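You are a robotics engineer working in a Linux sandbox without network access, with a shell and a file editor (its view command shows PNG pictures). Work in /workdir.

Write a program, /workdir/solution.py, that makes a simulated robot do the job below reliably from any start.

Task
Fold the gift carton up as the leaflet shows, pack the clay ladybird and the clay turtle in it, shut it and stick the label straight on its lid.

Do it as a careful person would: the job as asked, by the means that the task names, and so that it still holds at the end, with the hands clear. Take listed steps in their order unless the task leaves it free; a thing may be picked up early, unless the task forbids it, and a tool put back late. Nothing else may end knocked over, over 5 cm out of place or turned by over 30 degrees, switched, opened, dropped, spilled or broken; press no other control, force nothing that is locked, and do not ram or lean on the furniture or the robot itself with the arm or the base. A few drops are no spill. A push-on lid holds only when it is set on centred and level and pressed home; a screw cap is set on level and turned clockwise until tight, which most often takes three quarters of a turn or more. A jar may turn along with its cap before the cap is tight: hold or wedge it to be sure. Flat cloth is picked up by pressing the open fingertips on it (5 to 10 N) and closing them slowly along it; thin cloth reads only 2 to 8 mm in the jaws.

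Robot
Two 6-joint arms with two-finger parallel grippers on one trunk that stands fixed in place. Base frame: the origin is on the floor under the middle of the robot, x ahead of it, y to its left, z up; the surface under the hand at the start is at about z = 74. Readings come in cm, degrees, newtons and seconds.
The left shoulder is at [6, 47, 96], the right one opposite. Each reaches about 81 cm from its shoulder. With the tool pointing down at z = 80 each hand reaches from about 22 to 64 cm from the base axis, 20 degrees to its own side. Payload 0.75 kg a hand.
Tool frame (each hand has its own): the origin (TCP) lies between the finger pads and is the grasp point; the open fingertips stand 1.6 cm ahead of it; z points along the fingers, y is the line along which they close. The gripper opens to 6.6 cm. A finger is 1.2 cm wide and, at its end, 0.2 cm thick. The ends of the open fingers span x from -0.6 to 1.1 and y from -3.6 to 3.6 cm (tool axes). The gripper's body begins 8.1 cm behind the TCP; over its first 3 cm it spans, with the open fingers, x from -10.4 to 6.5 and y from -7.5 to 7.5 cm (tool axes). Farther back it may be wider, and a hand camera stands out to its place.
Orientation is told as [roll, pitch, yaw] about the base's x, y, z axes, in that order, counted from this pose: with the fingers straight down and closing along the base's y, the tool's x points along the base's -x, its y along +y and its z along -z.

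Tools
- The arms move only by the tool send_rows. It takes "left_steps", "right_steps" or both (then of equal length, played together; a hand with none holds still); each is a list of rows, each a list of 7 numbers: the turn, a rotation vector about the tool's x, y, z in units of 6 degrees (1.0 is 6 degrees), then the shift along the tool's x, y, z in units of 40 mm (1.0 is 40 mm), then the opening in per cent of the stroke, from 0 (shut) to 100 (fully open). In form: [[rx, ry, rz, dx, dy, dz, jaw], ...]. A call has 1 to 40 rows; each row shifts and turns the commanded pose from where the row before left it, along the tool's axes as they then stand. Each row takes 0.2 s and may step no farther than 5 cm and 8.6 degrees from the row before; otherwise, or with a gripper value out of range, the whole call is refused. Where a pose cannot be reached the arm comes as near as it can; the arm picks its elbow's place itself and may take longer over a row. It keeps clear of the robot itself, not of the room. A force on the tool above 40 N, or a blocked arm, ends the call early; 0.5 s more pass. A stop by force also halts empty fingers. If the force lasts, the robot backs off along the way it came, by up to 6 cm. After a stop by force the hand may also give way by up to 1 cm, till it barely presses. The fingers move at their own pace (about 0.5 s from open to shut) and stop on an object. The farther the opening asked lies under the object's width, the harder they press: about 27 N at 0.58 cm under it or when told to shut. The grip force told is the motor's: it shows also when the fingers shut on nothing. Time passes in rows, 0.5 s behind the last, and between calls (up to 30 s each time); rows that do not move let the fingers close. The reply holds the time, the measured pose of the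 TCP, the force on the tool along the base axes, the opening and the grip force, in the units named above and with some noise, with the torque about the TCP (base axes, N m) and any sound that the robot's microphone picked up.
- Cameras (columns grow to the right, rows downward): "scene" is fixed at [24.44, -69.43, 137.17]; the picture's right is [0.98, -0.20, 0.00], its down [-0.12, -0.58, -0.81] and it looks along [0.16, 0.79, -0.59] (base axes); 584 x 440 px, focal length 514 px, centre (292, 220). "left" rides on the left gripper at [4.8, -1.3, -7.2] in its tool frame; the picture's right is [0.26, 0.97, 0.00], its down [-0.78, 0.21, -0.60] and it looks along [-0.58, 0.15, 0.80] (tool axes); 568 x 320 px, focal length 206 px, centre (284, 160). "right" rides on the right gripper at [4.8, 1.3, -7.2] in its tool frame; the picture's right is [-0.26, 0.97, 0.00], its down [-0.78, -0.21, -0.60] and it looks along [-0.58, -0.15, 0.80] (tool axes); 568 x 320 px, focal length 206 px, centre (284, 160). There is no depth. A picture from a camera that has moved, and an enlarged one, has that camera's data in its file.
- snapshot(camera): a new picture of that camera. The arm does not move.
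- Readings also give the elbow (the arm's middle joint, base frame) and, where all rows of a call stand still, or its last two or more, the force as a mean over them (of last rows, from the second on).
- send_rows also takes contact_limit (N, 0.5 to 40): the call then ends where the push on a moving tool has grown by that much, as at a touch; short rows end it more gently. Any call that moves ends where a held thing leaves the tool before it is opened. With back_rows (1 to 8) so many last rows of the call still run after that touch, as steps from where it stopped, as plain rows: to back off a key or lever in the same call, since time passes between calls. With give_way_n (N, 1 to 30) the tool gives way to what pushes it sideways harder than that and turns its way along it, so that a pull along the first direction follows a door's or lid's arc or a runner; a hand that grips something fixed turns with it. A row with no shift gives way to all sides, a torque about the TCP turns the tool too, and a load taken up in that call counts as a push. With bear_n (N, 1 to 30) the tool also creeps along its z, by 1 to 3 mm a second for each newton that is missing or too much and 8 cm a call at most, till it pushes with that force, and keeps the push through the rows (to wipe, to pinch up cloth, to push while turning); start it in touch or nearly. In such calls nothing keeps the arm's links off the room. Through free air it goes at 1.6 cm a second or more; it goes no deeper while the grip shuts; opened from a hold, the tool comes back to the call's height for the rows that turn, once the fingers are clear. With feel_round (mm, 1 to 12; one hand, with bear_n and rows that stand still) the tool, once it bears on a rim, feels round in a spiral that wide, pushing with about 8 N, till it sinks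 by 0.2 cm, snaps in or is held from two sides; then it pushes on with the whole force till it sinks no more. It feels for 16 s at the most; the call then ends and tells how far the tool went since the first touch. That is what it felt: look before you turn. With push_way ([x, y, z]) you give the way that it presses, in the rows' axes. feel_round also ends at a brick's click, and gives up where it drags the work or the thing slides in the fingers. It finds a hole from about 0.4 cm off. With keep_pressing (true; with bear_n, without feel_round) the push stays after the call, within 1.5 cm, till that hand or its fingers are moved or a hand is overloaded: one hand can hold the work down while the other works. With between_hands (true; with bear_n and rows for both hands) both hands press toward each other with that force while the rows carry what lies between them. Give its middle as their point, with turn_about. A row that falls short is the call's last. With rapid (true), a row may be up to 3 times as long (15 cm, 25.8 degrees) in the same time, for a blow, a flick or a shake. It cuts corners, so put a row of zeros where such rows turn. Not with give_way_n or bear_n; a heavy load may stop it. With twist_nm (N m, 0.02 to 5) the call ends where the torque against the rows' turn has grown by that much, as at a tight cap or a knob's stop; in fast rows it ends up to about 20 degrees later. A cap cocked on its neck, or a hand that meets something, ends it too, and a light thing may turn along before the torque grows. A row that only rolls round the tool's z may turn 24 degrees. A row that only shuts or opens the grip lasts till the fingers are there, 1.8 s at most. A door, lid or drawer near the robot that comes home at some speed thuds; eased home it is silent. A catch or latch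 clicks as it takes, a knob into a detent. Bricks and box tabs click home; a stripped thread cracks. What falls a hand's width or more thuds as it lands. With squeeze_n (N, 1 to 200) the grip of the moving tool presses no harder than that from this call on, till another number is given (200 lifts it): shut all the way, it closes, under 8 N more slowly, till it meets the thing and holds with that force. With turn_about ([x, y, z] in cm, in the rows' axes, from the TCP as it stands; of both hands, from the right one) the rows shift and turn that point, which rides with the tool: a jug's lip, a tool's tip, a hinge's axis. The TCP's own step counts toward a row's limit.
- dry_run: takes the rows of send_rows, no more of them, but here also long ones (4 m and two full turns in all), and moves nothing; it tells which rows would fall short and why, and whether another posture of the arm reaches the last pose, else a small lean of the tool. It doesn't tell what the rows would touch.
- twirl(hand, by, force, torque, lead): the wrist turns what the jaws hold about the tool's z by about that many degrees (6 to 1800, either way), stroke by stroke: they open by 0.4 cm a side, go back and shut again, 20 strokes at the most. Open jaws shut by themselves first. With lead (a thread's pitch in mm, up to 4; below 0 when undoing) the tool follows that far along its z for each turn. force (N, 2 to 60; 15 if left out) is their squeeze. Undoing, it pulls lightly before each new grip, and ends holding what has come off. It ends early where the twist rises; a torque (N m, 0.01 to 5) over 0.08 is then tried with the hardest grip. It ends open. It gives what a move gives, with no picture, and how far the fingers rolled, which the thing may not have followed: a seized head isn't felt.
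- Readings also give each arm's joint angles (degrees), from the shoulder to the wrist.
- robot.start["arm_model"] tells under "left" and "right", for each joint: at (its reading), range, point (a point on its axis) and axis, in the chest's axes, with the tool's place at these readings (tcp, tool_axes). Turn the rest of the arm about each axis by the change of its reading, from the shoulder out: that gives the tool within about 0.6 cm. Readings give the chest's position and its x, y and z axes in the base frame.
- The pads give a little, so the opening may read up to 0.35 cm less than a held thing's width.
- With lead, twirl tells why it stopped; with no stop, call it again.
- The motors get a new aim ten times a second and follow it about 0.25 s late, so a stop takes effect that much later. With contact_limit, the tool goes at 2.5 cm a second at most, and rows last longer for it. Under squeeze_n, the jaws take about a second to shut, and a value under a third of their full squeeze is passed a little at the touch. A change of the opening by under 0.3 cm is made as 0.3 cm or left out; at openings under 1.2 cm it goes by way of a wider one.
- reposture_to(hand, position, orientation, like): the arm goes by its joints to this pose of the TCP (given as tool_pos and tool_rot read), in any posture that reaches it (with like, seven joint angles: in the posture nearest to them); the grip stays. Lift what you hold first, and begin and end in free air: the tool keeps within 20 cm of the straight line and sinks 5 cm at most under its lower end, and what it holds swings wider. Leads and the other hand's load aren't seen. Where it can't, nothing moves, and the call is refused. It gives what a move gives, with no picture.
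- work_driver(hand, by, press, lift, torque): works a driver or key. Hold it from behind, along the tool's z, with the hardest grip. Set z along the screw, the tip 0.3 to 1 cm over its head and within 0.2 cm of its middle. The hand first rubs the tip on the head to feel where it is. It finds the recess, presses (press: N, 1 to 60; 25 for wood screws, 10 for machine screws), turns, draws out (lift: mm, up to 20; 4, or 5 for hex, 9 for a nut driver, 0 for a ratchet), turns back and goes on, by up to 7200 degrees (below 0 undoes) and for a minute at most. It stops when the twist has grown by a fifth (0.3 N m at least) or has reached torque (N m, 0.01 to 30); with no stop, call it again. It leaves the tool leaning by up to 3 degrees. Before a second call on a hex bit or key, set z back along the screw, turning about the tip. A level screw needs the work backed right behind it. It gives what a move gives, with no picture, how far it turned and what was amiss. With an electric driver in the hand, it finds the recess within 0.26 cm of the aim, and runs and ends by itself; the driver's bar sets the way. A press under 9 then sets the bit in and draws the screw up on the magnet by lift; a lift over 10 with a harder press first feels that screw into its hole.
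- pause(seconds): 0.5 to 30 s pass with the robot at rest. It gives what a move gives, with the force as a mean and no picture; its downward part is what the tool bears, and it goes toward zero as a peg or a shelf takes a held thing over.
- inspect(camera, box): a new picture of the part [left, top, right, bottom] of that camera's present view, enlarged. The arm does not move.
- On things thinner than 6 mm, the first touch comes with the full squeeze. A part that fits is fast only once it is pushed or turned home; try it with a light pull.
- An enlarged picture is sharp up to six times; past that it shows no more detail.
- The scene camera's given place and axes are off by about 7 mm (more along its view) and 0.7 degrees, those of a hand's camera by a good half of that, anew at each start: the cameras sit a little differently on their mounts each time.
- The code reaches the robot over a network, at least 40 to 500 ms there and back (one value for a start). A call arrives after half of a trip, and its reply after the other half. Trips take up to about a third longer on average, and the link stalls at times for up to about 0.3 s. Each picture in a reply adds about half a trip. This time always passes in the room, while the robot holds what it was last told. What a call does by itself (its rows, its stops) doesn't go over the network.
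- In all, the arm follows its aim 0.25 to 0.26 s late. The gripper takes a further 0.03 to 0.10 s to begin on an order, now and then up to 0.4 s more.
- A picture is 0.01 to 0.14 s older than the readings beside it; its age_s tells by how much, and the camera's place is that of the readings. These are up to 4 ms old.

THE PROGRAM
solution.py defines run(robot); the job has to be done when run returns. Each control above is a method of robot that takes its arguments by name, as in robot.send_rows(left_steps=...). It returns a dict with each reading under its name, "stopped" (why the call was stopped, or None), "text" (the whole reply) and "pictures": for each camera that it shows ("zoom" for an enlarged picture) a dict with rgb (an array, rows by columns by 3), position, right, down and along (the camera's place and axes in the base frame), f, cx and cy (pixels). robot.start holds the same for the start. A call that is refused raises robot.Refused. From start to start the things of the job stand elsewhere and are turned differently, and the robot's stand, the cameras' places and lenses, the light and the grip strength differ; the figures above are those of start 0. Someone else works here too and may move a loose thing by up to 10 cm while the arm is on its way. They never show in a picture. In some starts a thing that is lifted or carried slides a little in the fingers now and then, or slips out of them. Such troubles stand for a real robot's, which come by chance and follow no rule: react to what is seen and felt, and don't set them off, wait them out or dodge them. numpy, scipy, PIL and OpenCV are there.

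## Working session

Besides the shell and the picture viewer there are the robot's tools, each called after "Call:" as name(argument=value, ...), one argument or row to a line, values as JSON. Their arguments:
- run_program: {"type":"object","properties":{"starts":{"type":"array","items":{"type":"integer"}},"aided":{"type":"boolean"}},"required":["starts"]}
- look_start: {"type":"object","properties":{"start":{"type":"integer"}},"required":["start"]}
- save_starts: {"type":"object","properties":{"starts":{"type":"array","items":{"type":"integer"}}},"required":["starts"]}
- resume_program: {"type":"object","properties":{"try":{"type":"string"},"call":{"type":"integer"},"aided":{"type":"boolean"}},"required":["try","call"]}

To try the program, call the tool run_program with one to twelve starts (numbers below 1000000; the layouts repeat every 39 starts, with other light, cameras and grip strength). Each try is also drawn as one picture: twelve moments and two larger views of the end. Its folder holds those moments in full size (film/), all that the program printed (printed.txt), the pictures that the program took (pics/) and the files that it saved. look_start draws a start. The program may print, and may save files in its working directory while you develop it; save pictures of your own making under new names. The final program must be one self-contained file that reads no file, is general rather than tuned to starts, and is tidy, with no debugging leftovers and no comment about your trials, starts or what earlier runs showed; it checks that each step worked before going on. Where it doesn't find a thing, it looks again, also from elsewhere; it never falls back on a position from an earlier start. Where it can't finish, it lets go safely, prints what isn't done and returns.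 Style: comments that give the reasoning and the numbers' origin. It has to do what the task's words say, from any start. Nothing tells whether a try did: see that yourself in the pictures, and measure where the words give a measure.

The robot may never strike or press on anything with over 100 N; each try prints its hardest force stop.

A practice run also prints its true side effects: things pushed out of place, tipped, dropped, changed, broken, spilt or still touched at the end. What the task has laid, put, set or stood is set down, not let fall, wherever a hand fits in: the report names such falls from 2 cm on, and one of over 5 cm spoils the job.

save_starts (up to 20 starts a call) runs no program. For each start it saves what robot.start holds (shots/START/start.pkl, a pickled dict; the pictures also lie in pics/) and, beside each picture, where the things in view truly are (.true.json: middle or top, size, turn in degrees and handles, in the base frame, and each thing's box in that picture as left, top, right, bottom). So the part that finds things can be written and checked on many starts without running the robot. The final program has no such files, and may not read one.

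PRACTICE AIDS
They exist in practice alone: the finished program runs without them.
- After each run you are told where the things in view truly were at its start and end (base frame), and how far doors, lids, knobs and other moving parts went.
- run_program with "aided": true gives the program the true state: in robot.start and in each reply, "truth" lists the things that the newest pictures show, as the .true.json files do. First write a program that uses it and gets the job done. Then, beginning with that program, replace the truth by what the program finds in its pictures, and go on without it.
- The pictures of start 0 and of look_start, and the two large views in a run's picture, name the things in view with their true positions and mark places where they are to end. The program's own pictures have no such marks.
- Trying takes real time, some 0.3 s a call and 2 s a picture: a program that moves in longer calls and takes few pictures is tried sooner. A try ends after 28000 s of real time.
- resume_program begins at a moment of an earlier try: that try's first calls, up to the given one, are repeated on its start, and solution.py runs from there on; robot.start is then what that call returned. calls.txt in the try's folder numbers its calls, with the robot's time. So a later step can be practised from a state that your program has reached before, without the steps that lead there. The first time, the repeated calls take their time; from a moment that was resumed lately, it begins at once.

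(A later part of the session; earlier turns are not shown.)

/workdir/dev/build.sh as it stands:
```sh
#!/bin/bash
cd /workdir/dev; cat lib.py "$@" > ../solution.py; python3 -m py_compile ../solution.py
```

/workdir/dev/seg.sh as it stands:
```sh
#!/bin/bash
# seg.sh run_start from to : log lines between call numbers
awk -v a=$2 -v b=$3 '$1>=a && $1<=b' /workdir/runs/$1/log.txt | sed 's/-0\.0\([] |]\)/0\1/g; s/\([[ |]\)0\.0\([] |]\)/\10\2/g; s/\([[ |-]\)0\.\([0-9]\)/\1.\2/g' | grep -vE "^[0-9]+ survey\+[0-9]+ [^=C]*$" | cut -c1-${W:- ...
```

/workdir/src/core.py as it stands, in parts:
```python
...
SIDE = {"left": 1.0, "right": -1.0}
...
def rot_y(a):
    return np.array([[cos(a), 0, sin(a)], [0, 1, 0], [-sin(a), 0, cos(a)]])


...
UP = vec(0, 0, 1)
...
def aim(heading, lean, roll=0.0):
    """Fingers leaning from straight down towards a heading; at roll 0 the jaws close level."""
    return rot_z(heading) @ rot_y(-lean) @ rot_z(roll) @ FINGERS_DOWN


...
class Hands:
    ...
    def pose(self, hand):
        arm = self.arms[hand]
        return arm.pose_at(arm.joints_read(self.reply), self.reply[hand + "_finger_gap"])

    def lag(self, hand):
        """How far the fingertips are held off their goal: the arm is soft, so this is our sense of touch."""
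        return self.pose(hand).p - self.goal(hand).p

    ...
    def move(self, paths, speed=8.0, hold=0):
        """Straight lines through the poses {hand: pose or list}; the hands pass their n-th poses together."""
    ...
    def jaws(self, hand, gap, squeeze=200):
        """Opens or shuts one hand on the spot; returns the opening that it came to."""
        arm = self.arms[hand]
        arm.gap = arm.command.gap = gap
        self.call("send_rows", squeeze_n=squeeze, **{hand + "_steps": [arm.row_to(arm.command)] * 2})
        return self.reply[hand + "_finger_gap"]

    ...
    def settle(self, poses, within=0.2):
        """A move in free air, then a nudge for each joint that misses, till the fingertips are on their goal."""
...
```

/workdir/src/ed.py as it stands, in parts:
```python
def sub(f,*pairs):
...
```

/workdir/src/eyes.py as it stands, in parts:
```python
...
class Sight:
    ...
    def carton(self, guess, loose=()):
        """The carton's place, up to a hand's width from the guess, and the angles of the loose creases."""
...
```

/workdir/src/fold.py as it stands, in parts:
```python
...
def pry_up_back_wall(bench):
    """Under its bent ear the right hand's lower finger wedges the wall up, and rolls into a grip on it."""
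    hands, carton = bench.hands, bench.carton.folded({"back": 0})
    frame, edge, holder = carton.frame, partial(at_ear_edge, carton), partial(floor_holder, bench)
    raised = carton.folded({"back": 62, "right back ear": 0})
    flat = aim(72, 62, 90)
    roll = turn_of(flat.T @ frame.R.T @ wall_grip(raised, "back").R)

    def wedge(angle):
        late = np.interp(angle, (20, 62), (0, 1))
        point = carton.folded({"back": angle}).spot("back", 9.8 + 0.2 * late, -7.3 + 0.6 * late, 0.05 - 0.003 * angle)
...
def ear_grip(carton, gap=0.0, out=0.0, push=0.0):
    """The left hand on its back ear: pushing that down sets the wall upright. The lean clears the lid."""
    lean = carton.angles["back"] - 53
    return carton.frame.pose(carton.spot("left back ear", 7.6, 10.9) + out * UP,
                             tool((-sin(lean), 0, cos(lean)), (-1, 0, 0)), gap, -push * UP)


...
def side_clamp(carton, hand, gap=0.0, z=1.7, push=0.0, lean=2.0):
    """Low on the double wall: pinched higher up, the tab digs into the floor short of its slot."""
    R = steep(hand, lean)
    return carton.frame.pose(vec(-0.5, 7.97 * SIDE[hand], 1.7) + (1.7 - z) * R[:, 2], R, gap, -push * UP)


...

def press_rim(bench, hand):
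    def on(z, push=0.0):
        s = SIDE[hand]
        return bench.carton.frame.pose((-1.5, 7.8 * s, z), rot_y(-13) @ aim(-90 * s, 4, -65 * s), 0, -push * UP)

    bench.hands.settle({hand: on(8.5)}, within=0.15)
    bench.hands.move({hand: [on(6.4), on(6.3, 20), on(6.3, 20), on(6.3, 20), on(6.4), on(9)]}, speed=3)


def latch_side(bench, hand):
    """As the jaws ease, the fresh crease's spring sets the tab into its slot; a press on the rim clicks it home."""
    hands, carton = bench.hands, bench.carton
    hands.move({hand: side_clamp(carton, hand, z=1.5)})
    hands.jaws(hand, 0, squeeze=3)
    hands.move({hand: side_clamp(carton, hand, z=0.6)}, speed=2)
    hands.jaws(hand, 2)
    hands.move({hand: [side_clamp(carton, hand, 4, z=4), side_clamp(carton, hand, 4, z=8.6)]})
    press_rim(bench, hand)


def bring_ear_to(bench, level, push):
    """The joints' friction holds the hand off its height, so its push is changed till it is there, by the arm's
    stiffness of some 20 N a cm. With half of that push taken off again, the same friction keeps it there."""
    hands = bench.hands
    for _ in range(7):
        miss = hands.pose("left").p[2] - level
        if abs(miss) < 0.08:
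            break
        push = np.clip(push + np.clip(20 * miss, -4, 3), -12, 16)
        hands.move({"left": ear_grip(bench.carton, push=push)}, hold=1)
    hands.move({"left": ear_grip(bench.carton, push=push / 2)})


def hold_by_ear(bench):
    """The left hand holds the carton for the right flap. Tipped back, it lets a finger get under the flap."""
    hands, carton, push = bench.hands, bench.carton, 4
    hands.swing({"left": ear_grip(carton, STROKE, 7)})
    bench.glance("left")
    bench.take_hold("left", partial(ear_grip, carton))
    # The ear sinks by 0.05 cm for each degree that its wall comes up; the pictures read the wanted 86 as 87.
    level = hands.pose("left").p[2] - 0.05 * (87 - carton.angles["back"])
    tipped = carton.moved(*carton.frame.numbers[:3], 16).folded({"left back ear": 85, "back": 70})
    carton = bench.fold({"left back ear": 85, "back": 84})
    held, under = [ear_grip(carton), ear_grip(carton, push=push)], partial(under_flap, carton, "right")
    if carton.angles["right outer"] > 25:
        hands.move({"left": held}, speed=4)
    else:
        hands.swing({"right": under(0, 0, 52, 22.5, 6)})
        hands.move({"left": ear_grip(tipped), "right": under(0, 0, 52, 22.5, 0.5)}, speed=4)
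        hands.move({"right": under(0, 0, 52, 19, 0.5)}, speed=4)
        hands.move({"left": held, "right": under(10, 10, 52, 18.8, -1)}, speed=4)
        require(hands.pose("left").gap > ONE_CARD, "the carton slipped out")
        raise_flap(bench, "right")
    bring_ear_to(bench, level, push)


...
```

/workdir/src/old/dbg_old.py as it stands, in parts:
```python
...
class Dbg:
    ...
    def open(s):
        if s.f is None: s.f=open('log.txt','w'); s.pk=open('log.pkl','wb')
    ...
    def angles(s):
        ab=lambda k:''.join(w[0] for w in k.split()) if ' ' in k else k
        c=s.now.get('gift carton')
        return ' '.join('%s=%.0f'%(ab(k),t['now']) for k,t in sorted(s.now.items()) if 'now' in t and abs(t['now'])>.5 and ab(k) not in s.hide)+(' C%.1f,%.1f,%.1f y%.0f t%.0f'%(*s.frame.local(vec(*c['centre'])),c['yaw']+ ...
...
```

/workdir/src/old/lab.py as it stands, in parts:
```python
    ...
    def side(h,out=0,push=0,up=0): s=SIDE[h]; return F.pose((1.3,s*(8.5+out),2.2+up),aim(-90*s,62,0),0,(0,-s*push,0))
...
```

```bash
cd /workdir && for r in 078_start57 078_start63 072_start57 072_start35; do echo == $r; a=$(grep -n "latch_side" runs/$r/log.txt | head -1 | cut -d: -f2 | cut -d' ' -f1); W=230 dev/seg.sh $r $((a-3)) $((a+10)); done
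```

```text
== 078_start57
152 roll_side+26 r[-.5 -6.5 2.3|0 .3 .3|g3.50] lbe=100 rbe=90 rfe=90 riw=65 row=89 rwt=93 C[33.8 2.6 74.7 -8.0 0]
153 roll_side+29 r[-.2 -8.0 1.8|.3 .1 .2|g1.08] lbe=92 riw=109 rwt=70 C[33.7 1.1 74.9 -3.0 1.0]
154 roll_side+30 r[-.1 -8.2 1.7|.4 -.1 .1|g0.92]  C[33.6 .9 74.9 -2.0 1.0]
155 latch_side+3 r[-.1 -8.0 1.7|.3 0 .2|g0.87] riw=106 rwt=75 C[33.7 1.2 74.9 -3.0 1.0]
156 latch_side+4 r[-.2 -7.8 1.7|.2 .2 .2|g0.99]  C[33.8 1.4 74.9 -4.0 1.0]
157 latch_side+5 r[-.1 -7.6 1.0|.2 .3 .4|g1.03] lbe=94 riw=102 rwt=78 C[33.9 1.6 74.8 -4.0 0]
158 latch_side+6 r[0 -7.5 .9|.3 .4 .3|g2.02]  C[34.6 1.7 74.9 -2.0 1.0]
159 latch_side+7 r[-2.0 -8.2 8.5|0 0 .1|g4.03] 
160 press_rim+5 r[-1.4 -7.6 8.9|.1 .2 .4|g0.00] 
161 press_rim+5 r[-1.4 -7.9 8.4|.1 -.1 -.1|g0.00] 
162 press_rim+6 r[-1.6 -7.9 8.4|-.1 -.1 -.6|g0.00] lbe=90 low=7 C[34.5 1.0 76.3 -1.0 9.0]
163 !! heard: thud
163 let_go+9 r[-2.9 -13.1 23.8|0 -.1 0|g0.00] bw=87 lbe=75 lfe=84 low=-1 C[38.4 .2 75.0 17.0 1.0]
164 let_go+9 l[0 12.3 17.8|.1 .1 -.1|g6.60] lbe=82 C[38.4 .4 74.7 16.0 0]
165 survey+4 l[-.2 18.6 21.6|0 .2 -.1|g6.60] r[.3 -18.5 21.6|.1 -.1 -.1|g6.58] riw=100
== 078_start63
155 roll_side+26 r[-.7 -6.3 2.4|-.2 .5 .4|g3.64] rbe=90 rfe=90 riw=64 rlw=-2 row=89 rwt=94
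156 roll_side+29 r[-.4 -7.8 1.8|.1 .3 .1|g1.22] lbe=94 riw=108 rwt=70 C[34.1 8.1 74.8 -4.0 0]
157 roll_side+30 r[0 -8.2 1.7|.5 -.1 .1|g0.92] lbe=91 riw=110 C[34.3 7.7 74.8 -2.0 0]
158 latch_side+3 r[0 -8.0 1.7|.4 -.1 .2|g0.85] riw=107 rwt=73 C[34.4 8.0 74.8 -3.0 0]
159 latch_side+4 r[-.1 -7.9 1.7|.3 .1 .2|g0.96] lbe=93 C[34.4 8.2 74.8 -3.0 0]
160 latch_side+5 r[.1 -7.6 1.2|.4 .3 .6|g1.00] riw=102 rwt=78 C[34.6 8.4 74.7 -3.0 0]
161 latch_side+6 r[.1 -7.6 1.0|.3 .3 .4|g1.99] 
162 latch_side+7 r[-2.1 -8.3 8.2|0 -.1 -.2|g3.98] 
163 press_rim+5 r[-1.5 -7.6 8.6|0 .2 .1|g0.00] 
164 press_rim+5 r[-1.5 -7.8 8.5|0 0 0|g0.00] 
165 !! heard: click
165 press_rim+6 r[-1.4 -7.9 8.9|.1 -.1 -.1|g0.00] riw=99 rwt=80 C[34.7 8.5 74.9 -3.0 1.0]
166 let_go+9 r[-2.9 -13.0 23.9|0 .1 0|g0.00] bw=88 fw=88
167 let_go+9 l[0 12.3 17.9|0 .1 0|g6.55]  C[35.0 8.5 74.7 -2.0 0]
== 072_start57
151 roll_side+25 r[-.7 -6.6 2.1|-.2 .2 .1|g3.52] rbe=90 rfe=89 riw=59 rwt=94
152 roll_side+28 r[-.7 -7.5 1.4|-.2 .6 -.2|g1.01] riw=110 rwt=70 C[34.8 .9 74.8 4.0 1.0]
153 roll_side+29 r[-.6 -7.6 1.4|-.2 .5 -.2|g0.92] lbe=91
154 latch_side+3 r[-.7 -7.7 1.5|-.2 .2 0|g0.85] riw=108 rwt=72 C[34.8 .7 74.9 4.0 1.0]
155 latch_side+4 r[-.7 -7.7 1.5|-.2 .2 0|g0.92] 
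156 latch_side+5 r[-.3 -7.7 .7|0 .2 .1|g0.94] riw=103 rwt=77 C[34.8 .7 74.7 5.0 0]
157 latch_side+6 r[-.3 -7.7 .6|-.1 .2 -.1|g2.05] 
158 latch_side+7 r[-2.1 -8.2 8.0|0 0 -.4|g4.03] 
159 press_rim+5 r[-1.6 -7.7 8.1|-.1 .1 -.4|g0.00] 
160 press_rim+5 r[-1.6 -7.9 8.1|-.1 -.1 -.4|g0.00] 
161 press_rim+5 r[-1.5 -7.8 8.4|0 0 -.1|g0.00] 
162 !! heard: click
162 press_rim+6 r[-1.6 -7.9 8.8|-.1 -.1 -.2|g0.00] riw=92 rwt=87
163 let_go+9 r[-3.1 -12.8 24.0|.1 .2 .1|g0.00] bw=91 fw=88 lid=-6
164 let_go+9 l[.2 12.2 17.9|0 0 0|g6.60] lid=-1 C[35.2 .9 74.7 4.0 0]
== 072_start35
150 roll_side+25 r[-.7 -6.6 2.3|-.1 .2 .2|g3.51] bw=84 rbe=92 rfe=92 riw=67 rwt=92
151 roll_side+28 r[-.5 -7.9 1.8|0 .2 .2|g1.09] lbe=93 rbe=89 rfe=89 riw=109 rwt=70 C[34.3 .4 75.0 -3.0 1.0]
152 roll_side+29 r[-.4 -8.2 1.7|.1 -.1 .1|g0.91]  C[34.3 .2 74.9 -2.0 1.0]
153 latch_side+3 r[-.4 -8.2 1.5|.1 -.2 0|g0.86] riw=105 rwt=75
154 latch_side+4 r[-.4 -8.2 1.5|.1 -.2 0|g0.91] 
155 latch_side+5 r[-.1 -8.1 .8|.1 -.2 .2|g0.94] riw=102 rwt=78 C[34.4 .3 74.7 -2.0 0]
156 latch_side+6 r[-.1 -8.2 .8|.1 -.2 .2|g2.03]  C[34.4 .3 74.9 -2.0 1.0]
157 latch_side+7 r[-2.2 -8.3 8.3|-.1 -.1 -.1|g4.03] 
158 press_rim+5 r[-1.6 -7.8 8.7|-.1 0 .2|g0.00] 
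159 press_rim+5 r[-1.6 -7.9 8.4|-.1 -.1 -.1|g0.00] 
160 press_rim+5 r[-1.5 -7.8 8.3|0 0 -.2|g0.00] 
161 press_rim+5 r[-1.5 -7.8 8.4|0 0 -.1|g0.00] 
162 !! heard: click
162 press_rim+6 r[-1.5 -7.7 8.9|0 .1 -.1|g0.00] lbe=91 riw=86 rwt=93 C[34.6 .3 75.1 0 3.0]
163 let_go+9 r[-2.8 -13.0 23.8|.1 .1 0|g0.00] bw=88 fw=88 C[34.8 .2 75.2 1.0 3.0]
```

```bash
cd /workdir
cat > dev/slide.py <<'E'
import sys,glob,re
for g in sys.argv[1:]:
  for R in sorted(glob.glob('/workdir/runs/'+g)):
    A={}; out=[]; on=False; C=None; C0=None
    for l in open(R+'/log.txt'):
        A.update({k:int(v) for k,v in re.findall(r' ([a-z]+)=(-?\d+)\b',l) if k!='t'})
        m=re.search(r'C\[(\S+) (\S+) (\S+) (\S+) (\S+)\]',l)
        if m: C=[float(x) for x in m.groups()]
        w=l.split()[1]
        if 'STEP fold_side right' in l: on=True
        if 'STEP fold_side left' in l: break
        if not on: continue
        if '>> fit' in l and not out: C0=C
        d=lambda n:'%s(%+.1f %+.1f %+d bw%d)'%(n,C[0]-C0[0],C[1]-C0[1],C[3]-C0[3],A['bw'])
        if w=='raise_flap+5': out.append(d('raised'))
        if w.startswith('roll_side') and 'g6.' in l: out.append(d('roll'))
        if w.startswith('roll_side') and 'g3.' in l: out.append(d('over'))
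        if w=='latch_side+7': out.append(d('latch'))
        if w=='press_rim+6': out.append('rim%d'%A['rwt']); break
    print(R.split('/')[-1].replace('start',''),*out)
E
python3 dev/slide.py '078*' '072*' '065*'; cat src/bench.py
```

```text
078_27 raised(-0.7 +0.8 -6 bw84) roll(-1.2 +1.2 -10 bw84) over(-1.2 +1.2 -10 bw84) latch(-0.8 +0.3 -5 bw84) rim85
078_30 raised(-0.6 +0.8 -4 bw82) roll(-1.3 +1.3 -8 bw85) over(-1.3 +1.3 -8 bw85) latch(-1.2 +0.0 -2 bw85) rim83
078_4 raised(-0.3 +0.7 -3 bw83) roll(-0.9 +1.0 -7 bw86) over(-0.9 +1.0 -7 bw86) latch(-0.6 +0.0 -3 bw86) rim95
078_52 raised(-0.4 +0.7 -4 bw82) roll(-0.8 +1.0 -7 bw86) over(-0.8 +1.0 -7 bw86) latch(-0.5 +0.1 -3 bw87) rim95
078_57 raised(-0.7 +0.9 -6 bw82) roll(-1.4 +1.8 -10 bw85) over(-1.4 +1.4 -8 bw85) latch(-0.6 +0.5 -2 bw85) rim78
078_58 raised(-0.5 +1.1 -5 bw82) roll(-1.5 +2.0 -11 bw85) over(-1.4 +1.6 -9 bw85) latch(-0.2 +0.3 +1 bw85) rim92
078_63 raised(-0.6 +0.8 -6 bw82) roll(-1.3 +1.7 -11 bw86) over(-1.3 +1.7 -11 bw86) latch(-0.9 +0.3 -4 bw86) rim80
078_72 raised(-0.6 +0.9 -4 bw82) roll(-1.3 +1.7 -7 bw85) over(-1.3 +1.7 -7 bw85) latch(-0.9 +0.6 -1 bw85) rim82
078_98 raised(-0.4 +0.8 -4 bw84) roll(-0.9 +1.2 -9 bw84) over(-0.9 +1.2 -9 bw85) latch(-0.5 +0.2 -3 bw85) rim87
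072_34 raised(-0.8 +0.9 -6 bw81) roll(-1.4 +1.4 -9 bw81) over(-1.4 +1.4 -9 bw83) latch(-1.2 +0.1 -2 bw83) rim82
072_35 raised(-0.6 +0.8 -4 bw82) roll(-1.2 +1.2 -7 bw82) over(-1.2 +1.2 -7 bw84) latch(-1.2 -0.2 -1 bw84) rim93
072_36 raised(-0.5 +0.5 -3 bw81) roll(-0.9 +0.8 -5 bw81) over(-0.9 +0.8 -5 bw83) latch(-0.8 -0.2 +0 bw83) rim92
072_37 raised(-0.7 +0.8 -5 bw83) roll(-1.2 +1.2 -7 bw84) over(-1.2 +1.2 -7 bw84) latch(-1.2 +0.0 -1 bw84) rim94
072_38 raised(-0.4 +0.8 -3 bw82) roll(-0.8 +1.0 -5 bw82) over(-0.8 +1.0 -5 bw84) latch(-0.7 +0.0 -1 bw84) rim94
072_40 raised(-0.3 +0.5 -3 bw86) roll(-0.7 +0.8 -6 bw88) over(-0.7 +0.8 -6 bw88) latch(-0.7 +0.0 -2 bw88) rim93
072_48 raised(-0.6 +1.1 -5 bw84) roll(-1.0 +1.4 -7 bw86) over(-1.0 +1.4 -7 bw86) latch(-1.0 +0.2 -2 bw86) rim95
072_50 raised(-0.6 +0.7 -3 bw82) roll(-1.1 +1.1 -6 bw83) over(-1.1 +1.1 -6 bw83) latch(-1.1 -0.1 +0 bw83) rim93
072_52 raised(-0.1 +0.5 -2 bw88) roll(-0.3 +0.7 -3 bw90) over(-0.3 +0.7 -3 bw90) latch(-0.3 +0.0 +0 bw90) rim94
072_56 raised(-0.2 +0.4 -1 bw88) roll(-0.3 +0.6 -3 bw88) over(-0.3 +0.6 -3 bw88) latch(-0.2 +0.0 +0 bw90) rim95
072_57 raised(-0.3 +0.6 -2 bw87) roll(-0.5 +0.8 -3 bw89) over(-0.5 +0.8 -3 bw89) latch(-0.6 +0.2 +0 bw89) rim87
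072_59 raised(+0.0 +0.4 -1 bw87) roll(-0.2 +0.6 -2 bw89) over(-0.2 +0.6 -2 bw89) latch(-0.1 -0.1 +0 bw89) rim94
065_41 raised(-0.5 +0.9 -5 bw82) roll(-1.0 +1.4 -7 bw82) over(-1.0 +1.4 -7 bw85) latch(-1.0 +0.1 -1 bw85) rim87
065_47 raised(-0.6 +0.9 -5 bw82) roll(-1.1 +1.2 -7 bw82) over(-1.1 +1.2 -7 bw84) latch(-0.7 +0.2 -1 bw84) rim85
065_58 raised(-0.5 +0.7 -3 bw81) roll(-1.0 +1.0 -5 bw81) over(-1.0 +1.0 -5 bw81) latch(-0.9 +0.0 +0 bw81) rim83
065_60 raised(-0.2 +0.5 -3 bw82) roll(-0.7 +0.8 -6 bw84) over(-0.7 +0.8 -6 bw84) latch(-0.6 -0.1 -2 bw86) rim84
065_62 raised(-0.6 +0.8 -3 bw83) roll(-1.1 +1.2 -5 bw83) over(-1.1 +1.2 -5 bw84) latch(-1.2 +0.1 -1 bw84) rim81
065_63 raised(-0.3 +0.6 -2 bw82) roll(-0.7 +0.9 -4 bw82) over(-0.7 +0.9 -4 bw82) latch(-0.7 +0.0 +0 bw82) rim83
065_65 raised(-0.4 +0.9 -4 bw85) roll(-1.0 +1.4 -8 bw85) over(-1.0 +1.4 -8 bw85) latch(-0.8 +0.1 -2 bw85) rim92
065_67 raised(-0.5 +1.1 -5 bw84) roll(-0.9 +1.5 -7 bw84) over(-0.9 +1.5 -7 bw84) latch(-1.0 +0.1 -2 bw86) rim88
065_71 raised(-0.7 +0.6 -4 bw82) roll(-1.1 +1.0 -5 bw82) over(-1.1 +1.0 -5 bw84) latch(-1.1 -0.1 +0 bw84) rim92
065_72 raised(-0.4 +0.7 -1 bw80) roll(-0.7 +0.9 -2 bw80) over(-0.7 +0.9 -2 bw80) latch(-0.8 +0.2 +1 bw80) rim84


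# ---------------------------------------------------------------------------------------------
# What all steps share
# ---------------------------------------------------------------------------------------------

STAND_FACE, STAND_TOP = 18.0, 83.3  # the robot's own stand, which overhangs the board
ONE_CARD = 0.1  # the jaws read 0.2 to 0.3 cm on one card, 0.9 on a double wall and 0 on nothing


def tool(back, camera):
    """The tool's axes, from the direction in which the wrist lies and the side that the camera is on."""
    z = -unit(vec(*back))
    x = unit(vec(*camera) - z * (z @ vec(*camera)))
    return np.stack([x, np.cross(z, x), z], 1)


def finger(frame, point, R, gap, side, push=(0, 0, 0)):
    """The pose that puts one fingertip, the one on the given side, at a point of the frame."""
    y = R[:, 1] * np.sign(R[:, 1] @ vec(*side))
    return frame.pose(vec(*point) - y * gap / 2, R, gap, push)


def require(condition, trouble):
    if not condition:
        raise Upset(trouble)


class Bench:
    """The hands, and what is known of the things on the board."""

    def __init__(self, robot):
        self.hands = Hands(robot)
        self.carton = None
        self.place = None  # where the carton is to be worked on
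        self.animals = {}
        self.sight = None, None

    def lookout(self, hand):
        """High beside the carton, clear of the upright lid, with the box in view between the open fingers."""
        s, frame = SIDE[hand], self.carton.frame
        beside = np.clip(frame.x, 30, 40), np.clip(frame.y, -8, 16) + 18.4 * s, BOARD + 21.7
        return Pose(beside, aim(-90 * s, 15), STROKE)

    def survey(self, loose=()):
        """Looks with both hands where the carton is and how the loose creases stand."""
        hands = self.hands
        if self.sight[0] is not hands.reply:
            hands.swing({hand: self.lookout(hand) for hand in HANDS})
            sight = Sight([hands.look(hand) for hand in HANDS])
            self.sight = hands.reply, sight
        return self.match(self.sight[1], loose)

    def match(self, sight, loose=()):
        """Shade and blur leave a right match under a tenth of misfit; twice that tells of a wrong one."""
        carton = sight.carton(self.carton, loose)
        require(sight.misfit(carton) < 0.2, "the carton does not look as it should")
        self.carton = carton
        return carton

    def glance(self, hand):
        """A last look before a hand takes hold: someone may have moved the carton meanwhile."""
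        sight = Sight([self.hands.look(hand)])
        found = sight.placed(self.carton, 4.0)
        moved = np.linalg.norm(found.frame.origin - self.carton.frame.origin) > 1.5
        require(not (moved and sight.misfit(found) < 0.5 * sight.misfit(self.carton) - 0.02), "the carton was moved")

    def fold(self, angles):
        self.carton = self.carton.folded(angles)
        return self.carton

    def view_of(self, hand, point, height):
        """A picture from so high above a point, which shows just over the fingertips."""
        arm = self.hands.arms[hand]
        for lean in range(-10, 41, 5):
            R = aim(arm.heading_to(point), lean)
            ray = R @ vec(-sin(16), 0, cos(16))
            pose = Pose(point + ray * height / ray[2] - R @ (arm.mount[0] - TIP), R, STROKE)
            if arm.reaches(pose, False) and arm.joints_for(pose, False)[2] > 50:
                break
        self.hands.swing({hand: pose})
        return self.hands.look(hand)

    def leaning(self, hand, point, least):
        """For a hand inside the carton: camera off the lid, and leaning as far as the arm's reach asks."""
        for lean in range(least, 50, 3):
            R = rot_y(-8) @ aim(-90 * SIDE[hand], lean, -90 * SIDE[hand])
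            if self.hands.arms[hand].joints_for(self.carton.frame.pose(point, R), False)[2] > 55:
                break
        return R

    def press_floor(self, hand, x, y):
        """Holds the carton down with shut fingertips; with the joints' friction, more would near the 40 N stop."""
        frame, R = self.carton.frame, self.leaning(hand, (x, y, 0.4), 16)
        self.hands.swing({hand: frame.pose(vec(x, y, 6.4) - 4 * R[:, 2], R)})
        self.hands.move({hand: [frame.pose((x, y, 1.5), R), frame.pose((x, y, 0.4), R),
                                frame.pose((x, y, 0.4), R, 0, -20 * UP)]}, speed=6)

    def take_hold(self, hand, pose_for, least=ONE_CARD):
        """Comes down over upright card and grips it; pose_for(gap, out) gives the poses."""
        self.hands.settle({hand: pose_for(3, 5)})
        self.hands.move({hand: pose_for(3, 0)}, speed=5)
        require(self.hands.jaws(hand, 0) > least, "the jaws missed the card")

    def let_go(self, hand):
        """Sets down what it alone carries, and leaves in the plane of the open jaws, so that card slides out."""
        hands, arm = self.hands, self.hands.arms[hand]
        rest, arm.rest = arm.rest, None
        if rest and hands.pose(hand).gap > ONE_CARD and not hands.arms[OTHER[hand]].rest:
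            hands.move({hand: [rest.shifted((arm.goal.p - rest.p) * UP), rest]}, speed=4)
        goal = arm.goal
        eased = goal.opened(STROKE * (hands.pose(hand).gap > ONE_CARD))
        out = eased.shifted(11 * unit(1.5 * (UP - goal.R[:, 1] * goal.R[2, 1]) - goal.R[:, 2]))
        hands.move({hand: [goal.opened(goal.gap), eased, out, out.shifted(vec(0, 4 * SIDE[hand], 4))]}, speed=7)

    def back_off(self):
        for hand in sorted(HANDS, key=lambda hand: self.hands.pose(hand).gap > ONE_CARD):
            if self.hands.goal(hand).p[2] < BOARD + 20.5:
                with suppress(Upset):
                    self.let_go(hand)
        self.sight = None, None

    def attempt(self, step, *arguments):
        """Each step begins with a fresh look and leaves out what is done, so it can simply be tried again."""
        for _ in range(4):
            try:
                return step(self, *arguments)
            except (Upset, self.hands.robot.Refused) as upset:
                trouble = str(upset)
                self.back_off()
        raise Failed(trouble)


def upright(yaw, lean=18.0):
    """Jaws that close across this direction; at yaw 0 the lean keeps the camera off the upright lid."""
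    return rot_z(yaw) @ rot_y(-lean) @ aim(-90, 0, -90)


def drag(bench, z, to, loose=()):
    """Slides the carton under two fingertips on its floor or its lid: they grip card better than the board does."""
    start, angles = bench.carton.frame, bench.carton.angles
    hand = "left" if start.y + to.y > 0 else "right"
    R = upright(0) if angles["back"] > 25 and angles["lid"] < 80 else aim(-50 * SIDE[hand], 25)

    def on(frame, up=0.0, push=0.0):
        return frame.pose(vec(0.8, 0, z) - up * R[:, 2], R, STROKE, -push * UP)

    bench.hands.swing({hand: on(start, 9)})
    bench.hands.move({hand: [on(start), on(start, 0, 8), on(to, 0, 8), on(to), on(to, 9)]}, speed=4)
    bench.carton = Carton(to, angles)
    return bench.survey(loose)


def astray(bench):
    """Too near the stand, or too far from the working place; turned, the carton brings a wrist nearer the stand."""
    x, y, yaw = (bench.carton.frame.numbers - bench.place.numbers)[:3]
    return not (0.35 * abs(yaw) - 3 < x < 4 and abs(y) < 2.5)
```

```bash
cd /workdir && cat > dev/lagy.py <<'E'
import sys,glob,re
rows={'right':[],'left':[]}
for g in sys.argv[1:]:
  for R in sorted(glob.glob('/workdir/runs/'+g)):
    A={}; side=None; C=None; C0=None; got=set()
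    for l in open(R+'/log.txt'):
        A.update({k:int(v) for k,v in re.findall(r' ([a-z]+)=(-?\d+)\b',l) if k!='t'})
        m=re.search(r'C\[(\S+) (\S+) (\S+) (\S+) (\S+)\]',l)
        if m: C=[float(x) for x in m.groups()]
        w=l.split()[1]
        m=re.search('STEP fold_side (\w+)',l)
        if m and m[1] not in got: side=m[1]; C0=None; got.add(side)
        if not side: continue
        if '>> fit' in l and C0 is None: C0=C
        h=re.search(side[0]+r'\[(\S+) (\S+) (\S+)\|(\S+) (\S+) (\S+)\|g(\S+)\]',l)
        if w.startswith('latch_side') and h and .8<float(h[7])<1.3: lag=float(h[5])
        if w.startswith('latch_side') and h and float(h[7])>3.5: dy=C[1]-C0[1]
        if w.startswith('press_rim') and h: 
            if w.endswith(('+6','+7')):
                rows[side].append((lag,dy,hov,A[side[0]+'wt'],R.split('/')[-1].replace('start',''))); side=None
            else: hov=float(h[2])
for s in rows:
    print(s)
    print(' | '.join('%+.1f %+.1f %.1f r%d %s'%r for r in sorted(rows[s])))
E
python3 dev/lagy.py '078*' '072*' '065*'
```

```text
right
-0.2 -0.2 -7.8 r93 072_35 | -0.1 -0.1 -7.8 r93 072_50 | -0.1 -0.1 -7.8 r84 065_60 | -0.1 +0.0 -7.9 r95 072_56 | -0.1 +0.0 -7.8 r94 072_38 | -0.0 -0.2 -7.8 r92 072_36 | -0.0 -0.1 -7.8 r94 072_59 | +0.0 -0.1 -7.9 r92 065_71 | -0.0 +0.0 -7.9 r94 072_52 | -0.0 +0.0 -7.9 r95 078_4 | -0.0 +0.0 -7.8 r93 072_40 | -0.0 +0.0 -7.8 r94 072_37 | -0.0 +0.0 -7.7 r83 065_58 | +0.0 +0.1 -7.8 r95 078_52 | +0.0 +0.1 -7.7 r92 065_65 | +0.0 +0.1 -7.8 r87 065_41 | +0.0 +0.1 -7.7 r82 072_34 | +0.0 +0.2 -7.8 r84 065_72 | +0.1 +0.0 -7.9 r83 078_30 | +0.1 +0.0 -7.7 r83 065_63 | +0.1 +0.1 -7.9 r81 065_62 | +0.1 +0.1 -7.8 r88 065_67 | +0.1 +0.2 -7.8 r85 065_47 | +0.1 +0.2 -7.8 r95 072_48 | +0.1 +0.2 -7.7 r87 078_98 | +0.2 +0.2 -7.8 r87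 072_57 | +0.2 +0.3 -7.9 r85 078_27 | +0.3 +0.3 -7.7 r92 078_58 | +0.3 +0.3 -7.8 r80 078_63 | +0.3 +0.5 -7.9 r78 078_57 | +0.3 +0.6 -7.8 r82 078_72
left
-0.0 -0.2 7.8 r87 072_59 | -0.0 +0.0 7.7 r94 065_71 | +0.0 +0.0 7.8 r95 065_67 | +0.0 +0.1 7.9 r89 072_38 | +0.0 +0.1 7.8 r95 072_35 | +0.1 +0.0 7.8 r95 065_63 | +0.1 +0.0 7.8 r95 072_56 | +0.1 +0.1 7.7 r95 072_57 | +0.1 +0.1 7.8 r95 072_37 | +0.1 +0.1 7.7 r94 072_36 | +0.1 +0.2 7.8 r95 072_52 | +0.1 +0.2 7.8 r94 072_34 | +0.2 +0.2 7.8 r95 065_60 | +0.2 +0.2 7.8 r95 072_48 | +0.2 +0.2 7.7 r90 065_65 | +0.2 +0.2 7.7 r95 065_47 | +0.2 +0.3 7.7 r95 065_41 | +0.2 +0.3 7.8 r95 065_62 | +0.2 +0.4 7.7 r95 065_58 | +0.3 +0.4 7.8 r95 072_40 | +0.3 +0.5 8.0 r95 065_72 | +0.8 +0.9 7.8 r94 072_50/workdir/dev/lagy.py:11: SyntaxWarning: invalid escape sequence '\w'
  m=re.search('STEP fold_side (\w+)',l)
```

```bash
cd /workdir/src && cat > /tmp/e.py <<'E'
from ed import sub
sub('fold.py',
('def press_rim(bench, hand):','    bench.hands.settle({hand: on(8.5)}'),
'''def press_rim(bench, hand, shift):
    """On the rim's inner edge, right over the tab; on its outer edge the push would only go into the outer wall."""
    def on(z, push=0.0):
        s = SIDE[hand]
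        return bench.carton.frame.pose((-1.5, 7.6 * s + shift, z), rot_y(-13) @ aim(-90 * s, 4, -65 * s), 0, -push * UP)

''',
'''    hands.jaws(hand, 2)
    hands.move({hand: [side_clamp(carton, hand, 4, z=4), side_clamp(carton, hand, 4, z=8.6)]})
    press_rim(bench, hand)
''',
'''    shift = hands.lag(hand) @ carton.frame.R[:, 1]  # the rolling pushes the carton aside by some millimetres
    hands.jaws(hand, 2)
    hands.move({hand: [side_clamp(carton, hand, 4, z=4), side_clamp(carton, hand, 4, z=8.6)]})
    press_rim(bench, hand, shift)
''',
('def bring_ear_to(','def hold_by_ear('),
'''def push_ear_down(bench, level):
    """The joints' friction takes an unknown part of the push, so that is raised until the hand is down at its level."""
    for push in range(6, 13, 2):
        if bench.hands.pose("left").p[2] > level:
            bench.hands.move({"left": ear_grip(bench.carton, push=push)}, hold=1)


''',
'hands, carton, push = bench.hands, bench.carton, 4','hands, carton = bench.hands, bench.carton',
('    # The ear sinks by 0.05','    tipped = '),
'''    # The ear sinks by 0.05 cm for each degree that its wall comes up, and the wall is wanted at 85.
    level = hands.pose("left").p[2] - 0.05 * (85 - carton.angles["back"])
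''',
'ear_grip(carton, push=push)], partial','ear_grip(carton, push=4)], partial',
'bring_ear_to(bench, level, push)','push_ear_down(bench, level)')
E
cat ed.py; PYTHONPATH=.:$PYTHONPATH python3 /tmp/e.py; sed -n '/^def press_rim/,/^def hold_by_side/p' fold.py; grep -n "class Frame" -A22 *.py | head -40; sed -n '/^def run/,$p' lid.py; grep -n "STEP\|stop" dbg.py
```

```text
def sub(f,*pairs):
    f='/workdir/src/'+f; s=open(f).read()
    for a,b in zip(pairs[::2],pairs[1::2]):
        if isinstance(a,tuple):
            assert s.count(a[0])==1,(f,a[0],s.count(a[0])); i=s.index(a[0]); j=s.index(a[1],i) if a[1] else len(s); s=s[:i]+b+s[j:]
        else:
            assert s.count(a)==1,(f,a,s.count(a)); s=s.replace(a,b)
    open(f,'w').write(s)
def press_rim(bench, hand, shift):
    """On the rim's inner edge, right over the tab; on its outer edge the push would only go into the outer wall."""
    def on(z, push=0.0):
        s = SIDE[hand]
        return bench.carton.frame.pose((-1.5, 7.6 * s + shift, z), rot_y(-13) @ aim(-90 * s, 4, -65 * s), 0, -push * UP)

    bench.hands.settle({hand: on(8.5)}, within=0.15)
    bench.hands.move({hand: [on(6.4), on(6.3, 20), on(6.3, 20), on(6.3, 20), on(6.4), on(9)]}, speed=3)


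def latch_side(bench, hand):
    """As the jaws ease, the fresh crease's spring sets the tab into its slot; a press on the rim clicks it home."""
    hands, carton = bench.hands, bench.carton
    hands.move({hand: side_clamp(carton, hand, z=1.5)})
    hands.jaws(hand, 0, squeeze=3)
    hands.move({hand: side_clamp(carton, hand, z=0.6)}, speed=2)
    shift = hands.lag(hand) @ carton.frame.R[:, 1]  # the rolling pushes the carton aside by some millimetres
    hands.jaws(hand, 2)
    hands.move({hand: [side_clamp(carton, hand, 4, z=4), side_clamp(carton, hand, 4, z=8.6)]})
    press_rim(bench, hand, shift)


def push_ear_down(bench, level):
    """The joints' friction takes an unknown part of the push, so that is raised until the hand is down at its level."""
    for push in range(6, 13, 2):
        if bench.hands.pose("left").p[2] > level:
            bench.hands.move({"left": ear_grip(bench.carton, push=push)}, hold=1)


def hold_by_ear(bench):
    """The left hand holds the carton for the right flap. Tipped back, it lets a finger get under the flap."""
    hands, carton = bench.hands, bench.carton
    hands.swing({"left": ear_grip(carton, STROKE, 7)})
    bench.glance("left")
    bench.take_hold("left", partial(ear_grip, carton))
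    # The ear sinks by 0.05 cm for each degree that its wall comes up, and the wall is wanted at 85.
    level = hands.pose("left").p[2] - 0.05 * (85 - carton.angles["back"])
    tipped = carton.moved(*carton.frame.numbers[:3], 16).folded({"left back ear": 85, "back": 70})
    carton = bench.fold({"left back ear": 85, "back": 84})
    held, under = [ear_grip(carton), ear_grip(carton, push=4)], partial(under_flap, carton, "right")
    if carton.angles["right outer"] > 25:
        hands.move({"left": held}, speed=4)
    else:
        hands.swing({"right": under(0, 0, 52, 22.5, 6)})
        hands.move({"left": ear_grip(tipped), "right": under(0, 0, 52, 22.5, 0.5)}, speed=4)
        hands.move({"right": under(0, 0, 52, 19, 0.5)}, speed=4)
        hands.move({"left": held, "right": under(10, 10, 52, 18.8, -1)}, speed=4)
        require(hands.pose("left").gap > ONE_CARD, "the carton slipped out")
        raise_flap(bench, "right")
    push_ear_down(bench, level)


def hold_by_side(bench):
see.py:73:class Frame:
see.py-74-    """The carton's place: origin on the board under the middle of its floor, x towards the lid, y to the left."""
see.py-75-
see.py-76-    def __init__(self, x, y, yaw, tilt=0.0, lift=0.0):
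see.py-77-        """In a hand, the carton may be lifted, and tilted about its back crease so that its front rises."""
see.py-78-        self.x, self.y, self.yaw, self.tilt, self.lift = x, y, yaw, tilt, lift
see.py-79-        self.R = rot_z(yaw) @ rot_y(tilt)
see.py-80-        self.origin = vec(x, y, BOARD + lift) + (rot_z(yaw) - self.R) @ vec(4.9, 0, CARD / 2)
see.py-81-
see.py-82-    @property
see.py-83-    def numbers(self):
see.py-84-        return vec(self.x, self.y, self.yaw, self.tilt, self.lift)
see.py-85-
see.py-86-    def point(self, local):
see.py-87-        return np.asarray(local, float) @ self.R.T + self.origin
see.py-88-
see.py-89-    def local(self, point):
see.py-90-        return (point - self.origin) @ self.R
see.py-91-
see.py-92-    def pose(self, local, R, gap=0.0, push=(0, 0, 0)):
see.py-93-        return Pose(self.point(local), self.R @ R, gap, self.R @ push)
see.py-94-
see.py-95-
def run(robot):
    bench = Bench(robot)
    for index, (_, step, *arguments) in enumerate(STEPS):
        try:
            bench.attempt(step, *arguments)
        except Failed as failure:
            bench.back_off()
            print(f"Stopped: {failure}. Not done: {', '.join(text for text, *_ in STEPS[index:])}.")
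            return
    print("Done.")
26:    def __init__(s): s.n=0; s.truth={}; s.now={}; s.f=None; s.last={}; s.resume=None; s.stop=None; s.bench=None; s.exp=None
40:            e=[l for l in r['text'].split('\n') if not l.startswith(('left_','right_','clock','chest','left joints','right joints','stops so far'))]
103:        DBG.bench=B; name=' '.join((step.__name__,)+a); DBG.log('== STEP',name,'t=%.0f'%B.hands.reply['clock'],time.strftime('%T')); DBG.save('state',bench=B,step=name)
104:        if name==DBG.stop: raise Failed('debug stop')
109:            DBG.resume=run,int(re.search(r'(\d+) == STEP '+DBG.resume[1],open('/workdir/runs/%s/log.txt'%run).read())[1])
111:        if not DBG.exp: STEPS[:]=STEPS[[' '.join((s[1].__name__,)+s[2:]) for s in STEPS].index(d['step']):]
115:                STEPS[:]=[('exp',DBG.exp)]
```

```bash
cd /workdir/src && cat > /tmp/e.py <<'E'
from ed import sub
sub('fold.py',
'''    def on(z, push=0.0):
        s = SIDE[hand]
        return bench.carton.frame.pose((-1.5, 7.6 * s + shift, z), rot_y(-13) @ aim(-90 * s, 4, -65 * s), 0, -push * UP)
''','''    frame, s = bench.carton.frame, SIDE[hand]

    def on(z, push=0.0):
        return frame.pose((-1.5, 7.6 * s + shift, z), rot_y(-13) @ aim(-90 * s, 4, -65 * s), 0, -push * UP)
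''')
E
PYTHONPATH=.:$PYTHONPATH python3 /tmp/e.py; awk 'length>120' fold.py; sed -n '/^STEPS/,/^]/p' lid.py; cat build.sh final.sh
```

```text
STEPS = [
    ("find the things", take_stock),
    ("move the ladybird out of the way", clear_the_way, "ladybird"),
    ("move the turtle out of the way", clear_the_way, "turtle"),
    ("fold up the front and back wall", fold_walls),
    ("fold in the left ears", fold_ears, "left"),
    ("fold in the right ears", fold_ears, "right"),
    ("fold the right side wall", fold_side, "right"),
    ("fold the left side wall", fold_side, "left"),
    ("pack the ladybird", pack, "ladybird"),
    ("pack the turtle", pack, "turtle"),
    ("bend the tuck flap and the left wing", bend_flaps, "left"),
    ("bend the right wing", bend_flaps, "right"),
    ("shut the lid", shut_lid),
    ("stick the label on", stick_label),
    ("see that the label is straight", check_label)]


def run(robot):
    bench = Bench(robot)
    for index, (_, step, *arguments) in enumerate(STEPS):
        try:
            bench.attempt(step, *arguments)
        except Failed as failure:
            bench.back_off()
            print(f"Stopped: {failure}. Not done: {', '.join(text for text, *_ in STEPS[index:])}.")
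            return
    print("Done.")
#!/bin/bash
# build.sh [python line]  e.g. build.sh "DBG.resume=('053_start3',120); DBG.stop='fold_sides'"
cd /workdir/src; (cat core.py see.py $(cat parts.txt) dbg.py; echo "$1") > ../solution.py; python3 -m py_compile ../solution.py
#!/bin/bash
cd /workdir/src; cat core.py see.py $(cat parts.txt) > ../solution.py; python3 -m py_compile ../solution.py
```

```bash
cd /workdir/src && ./build.sh "DBG.stop='pack ladybird'"
```

```text
(no output)
```

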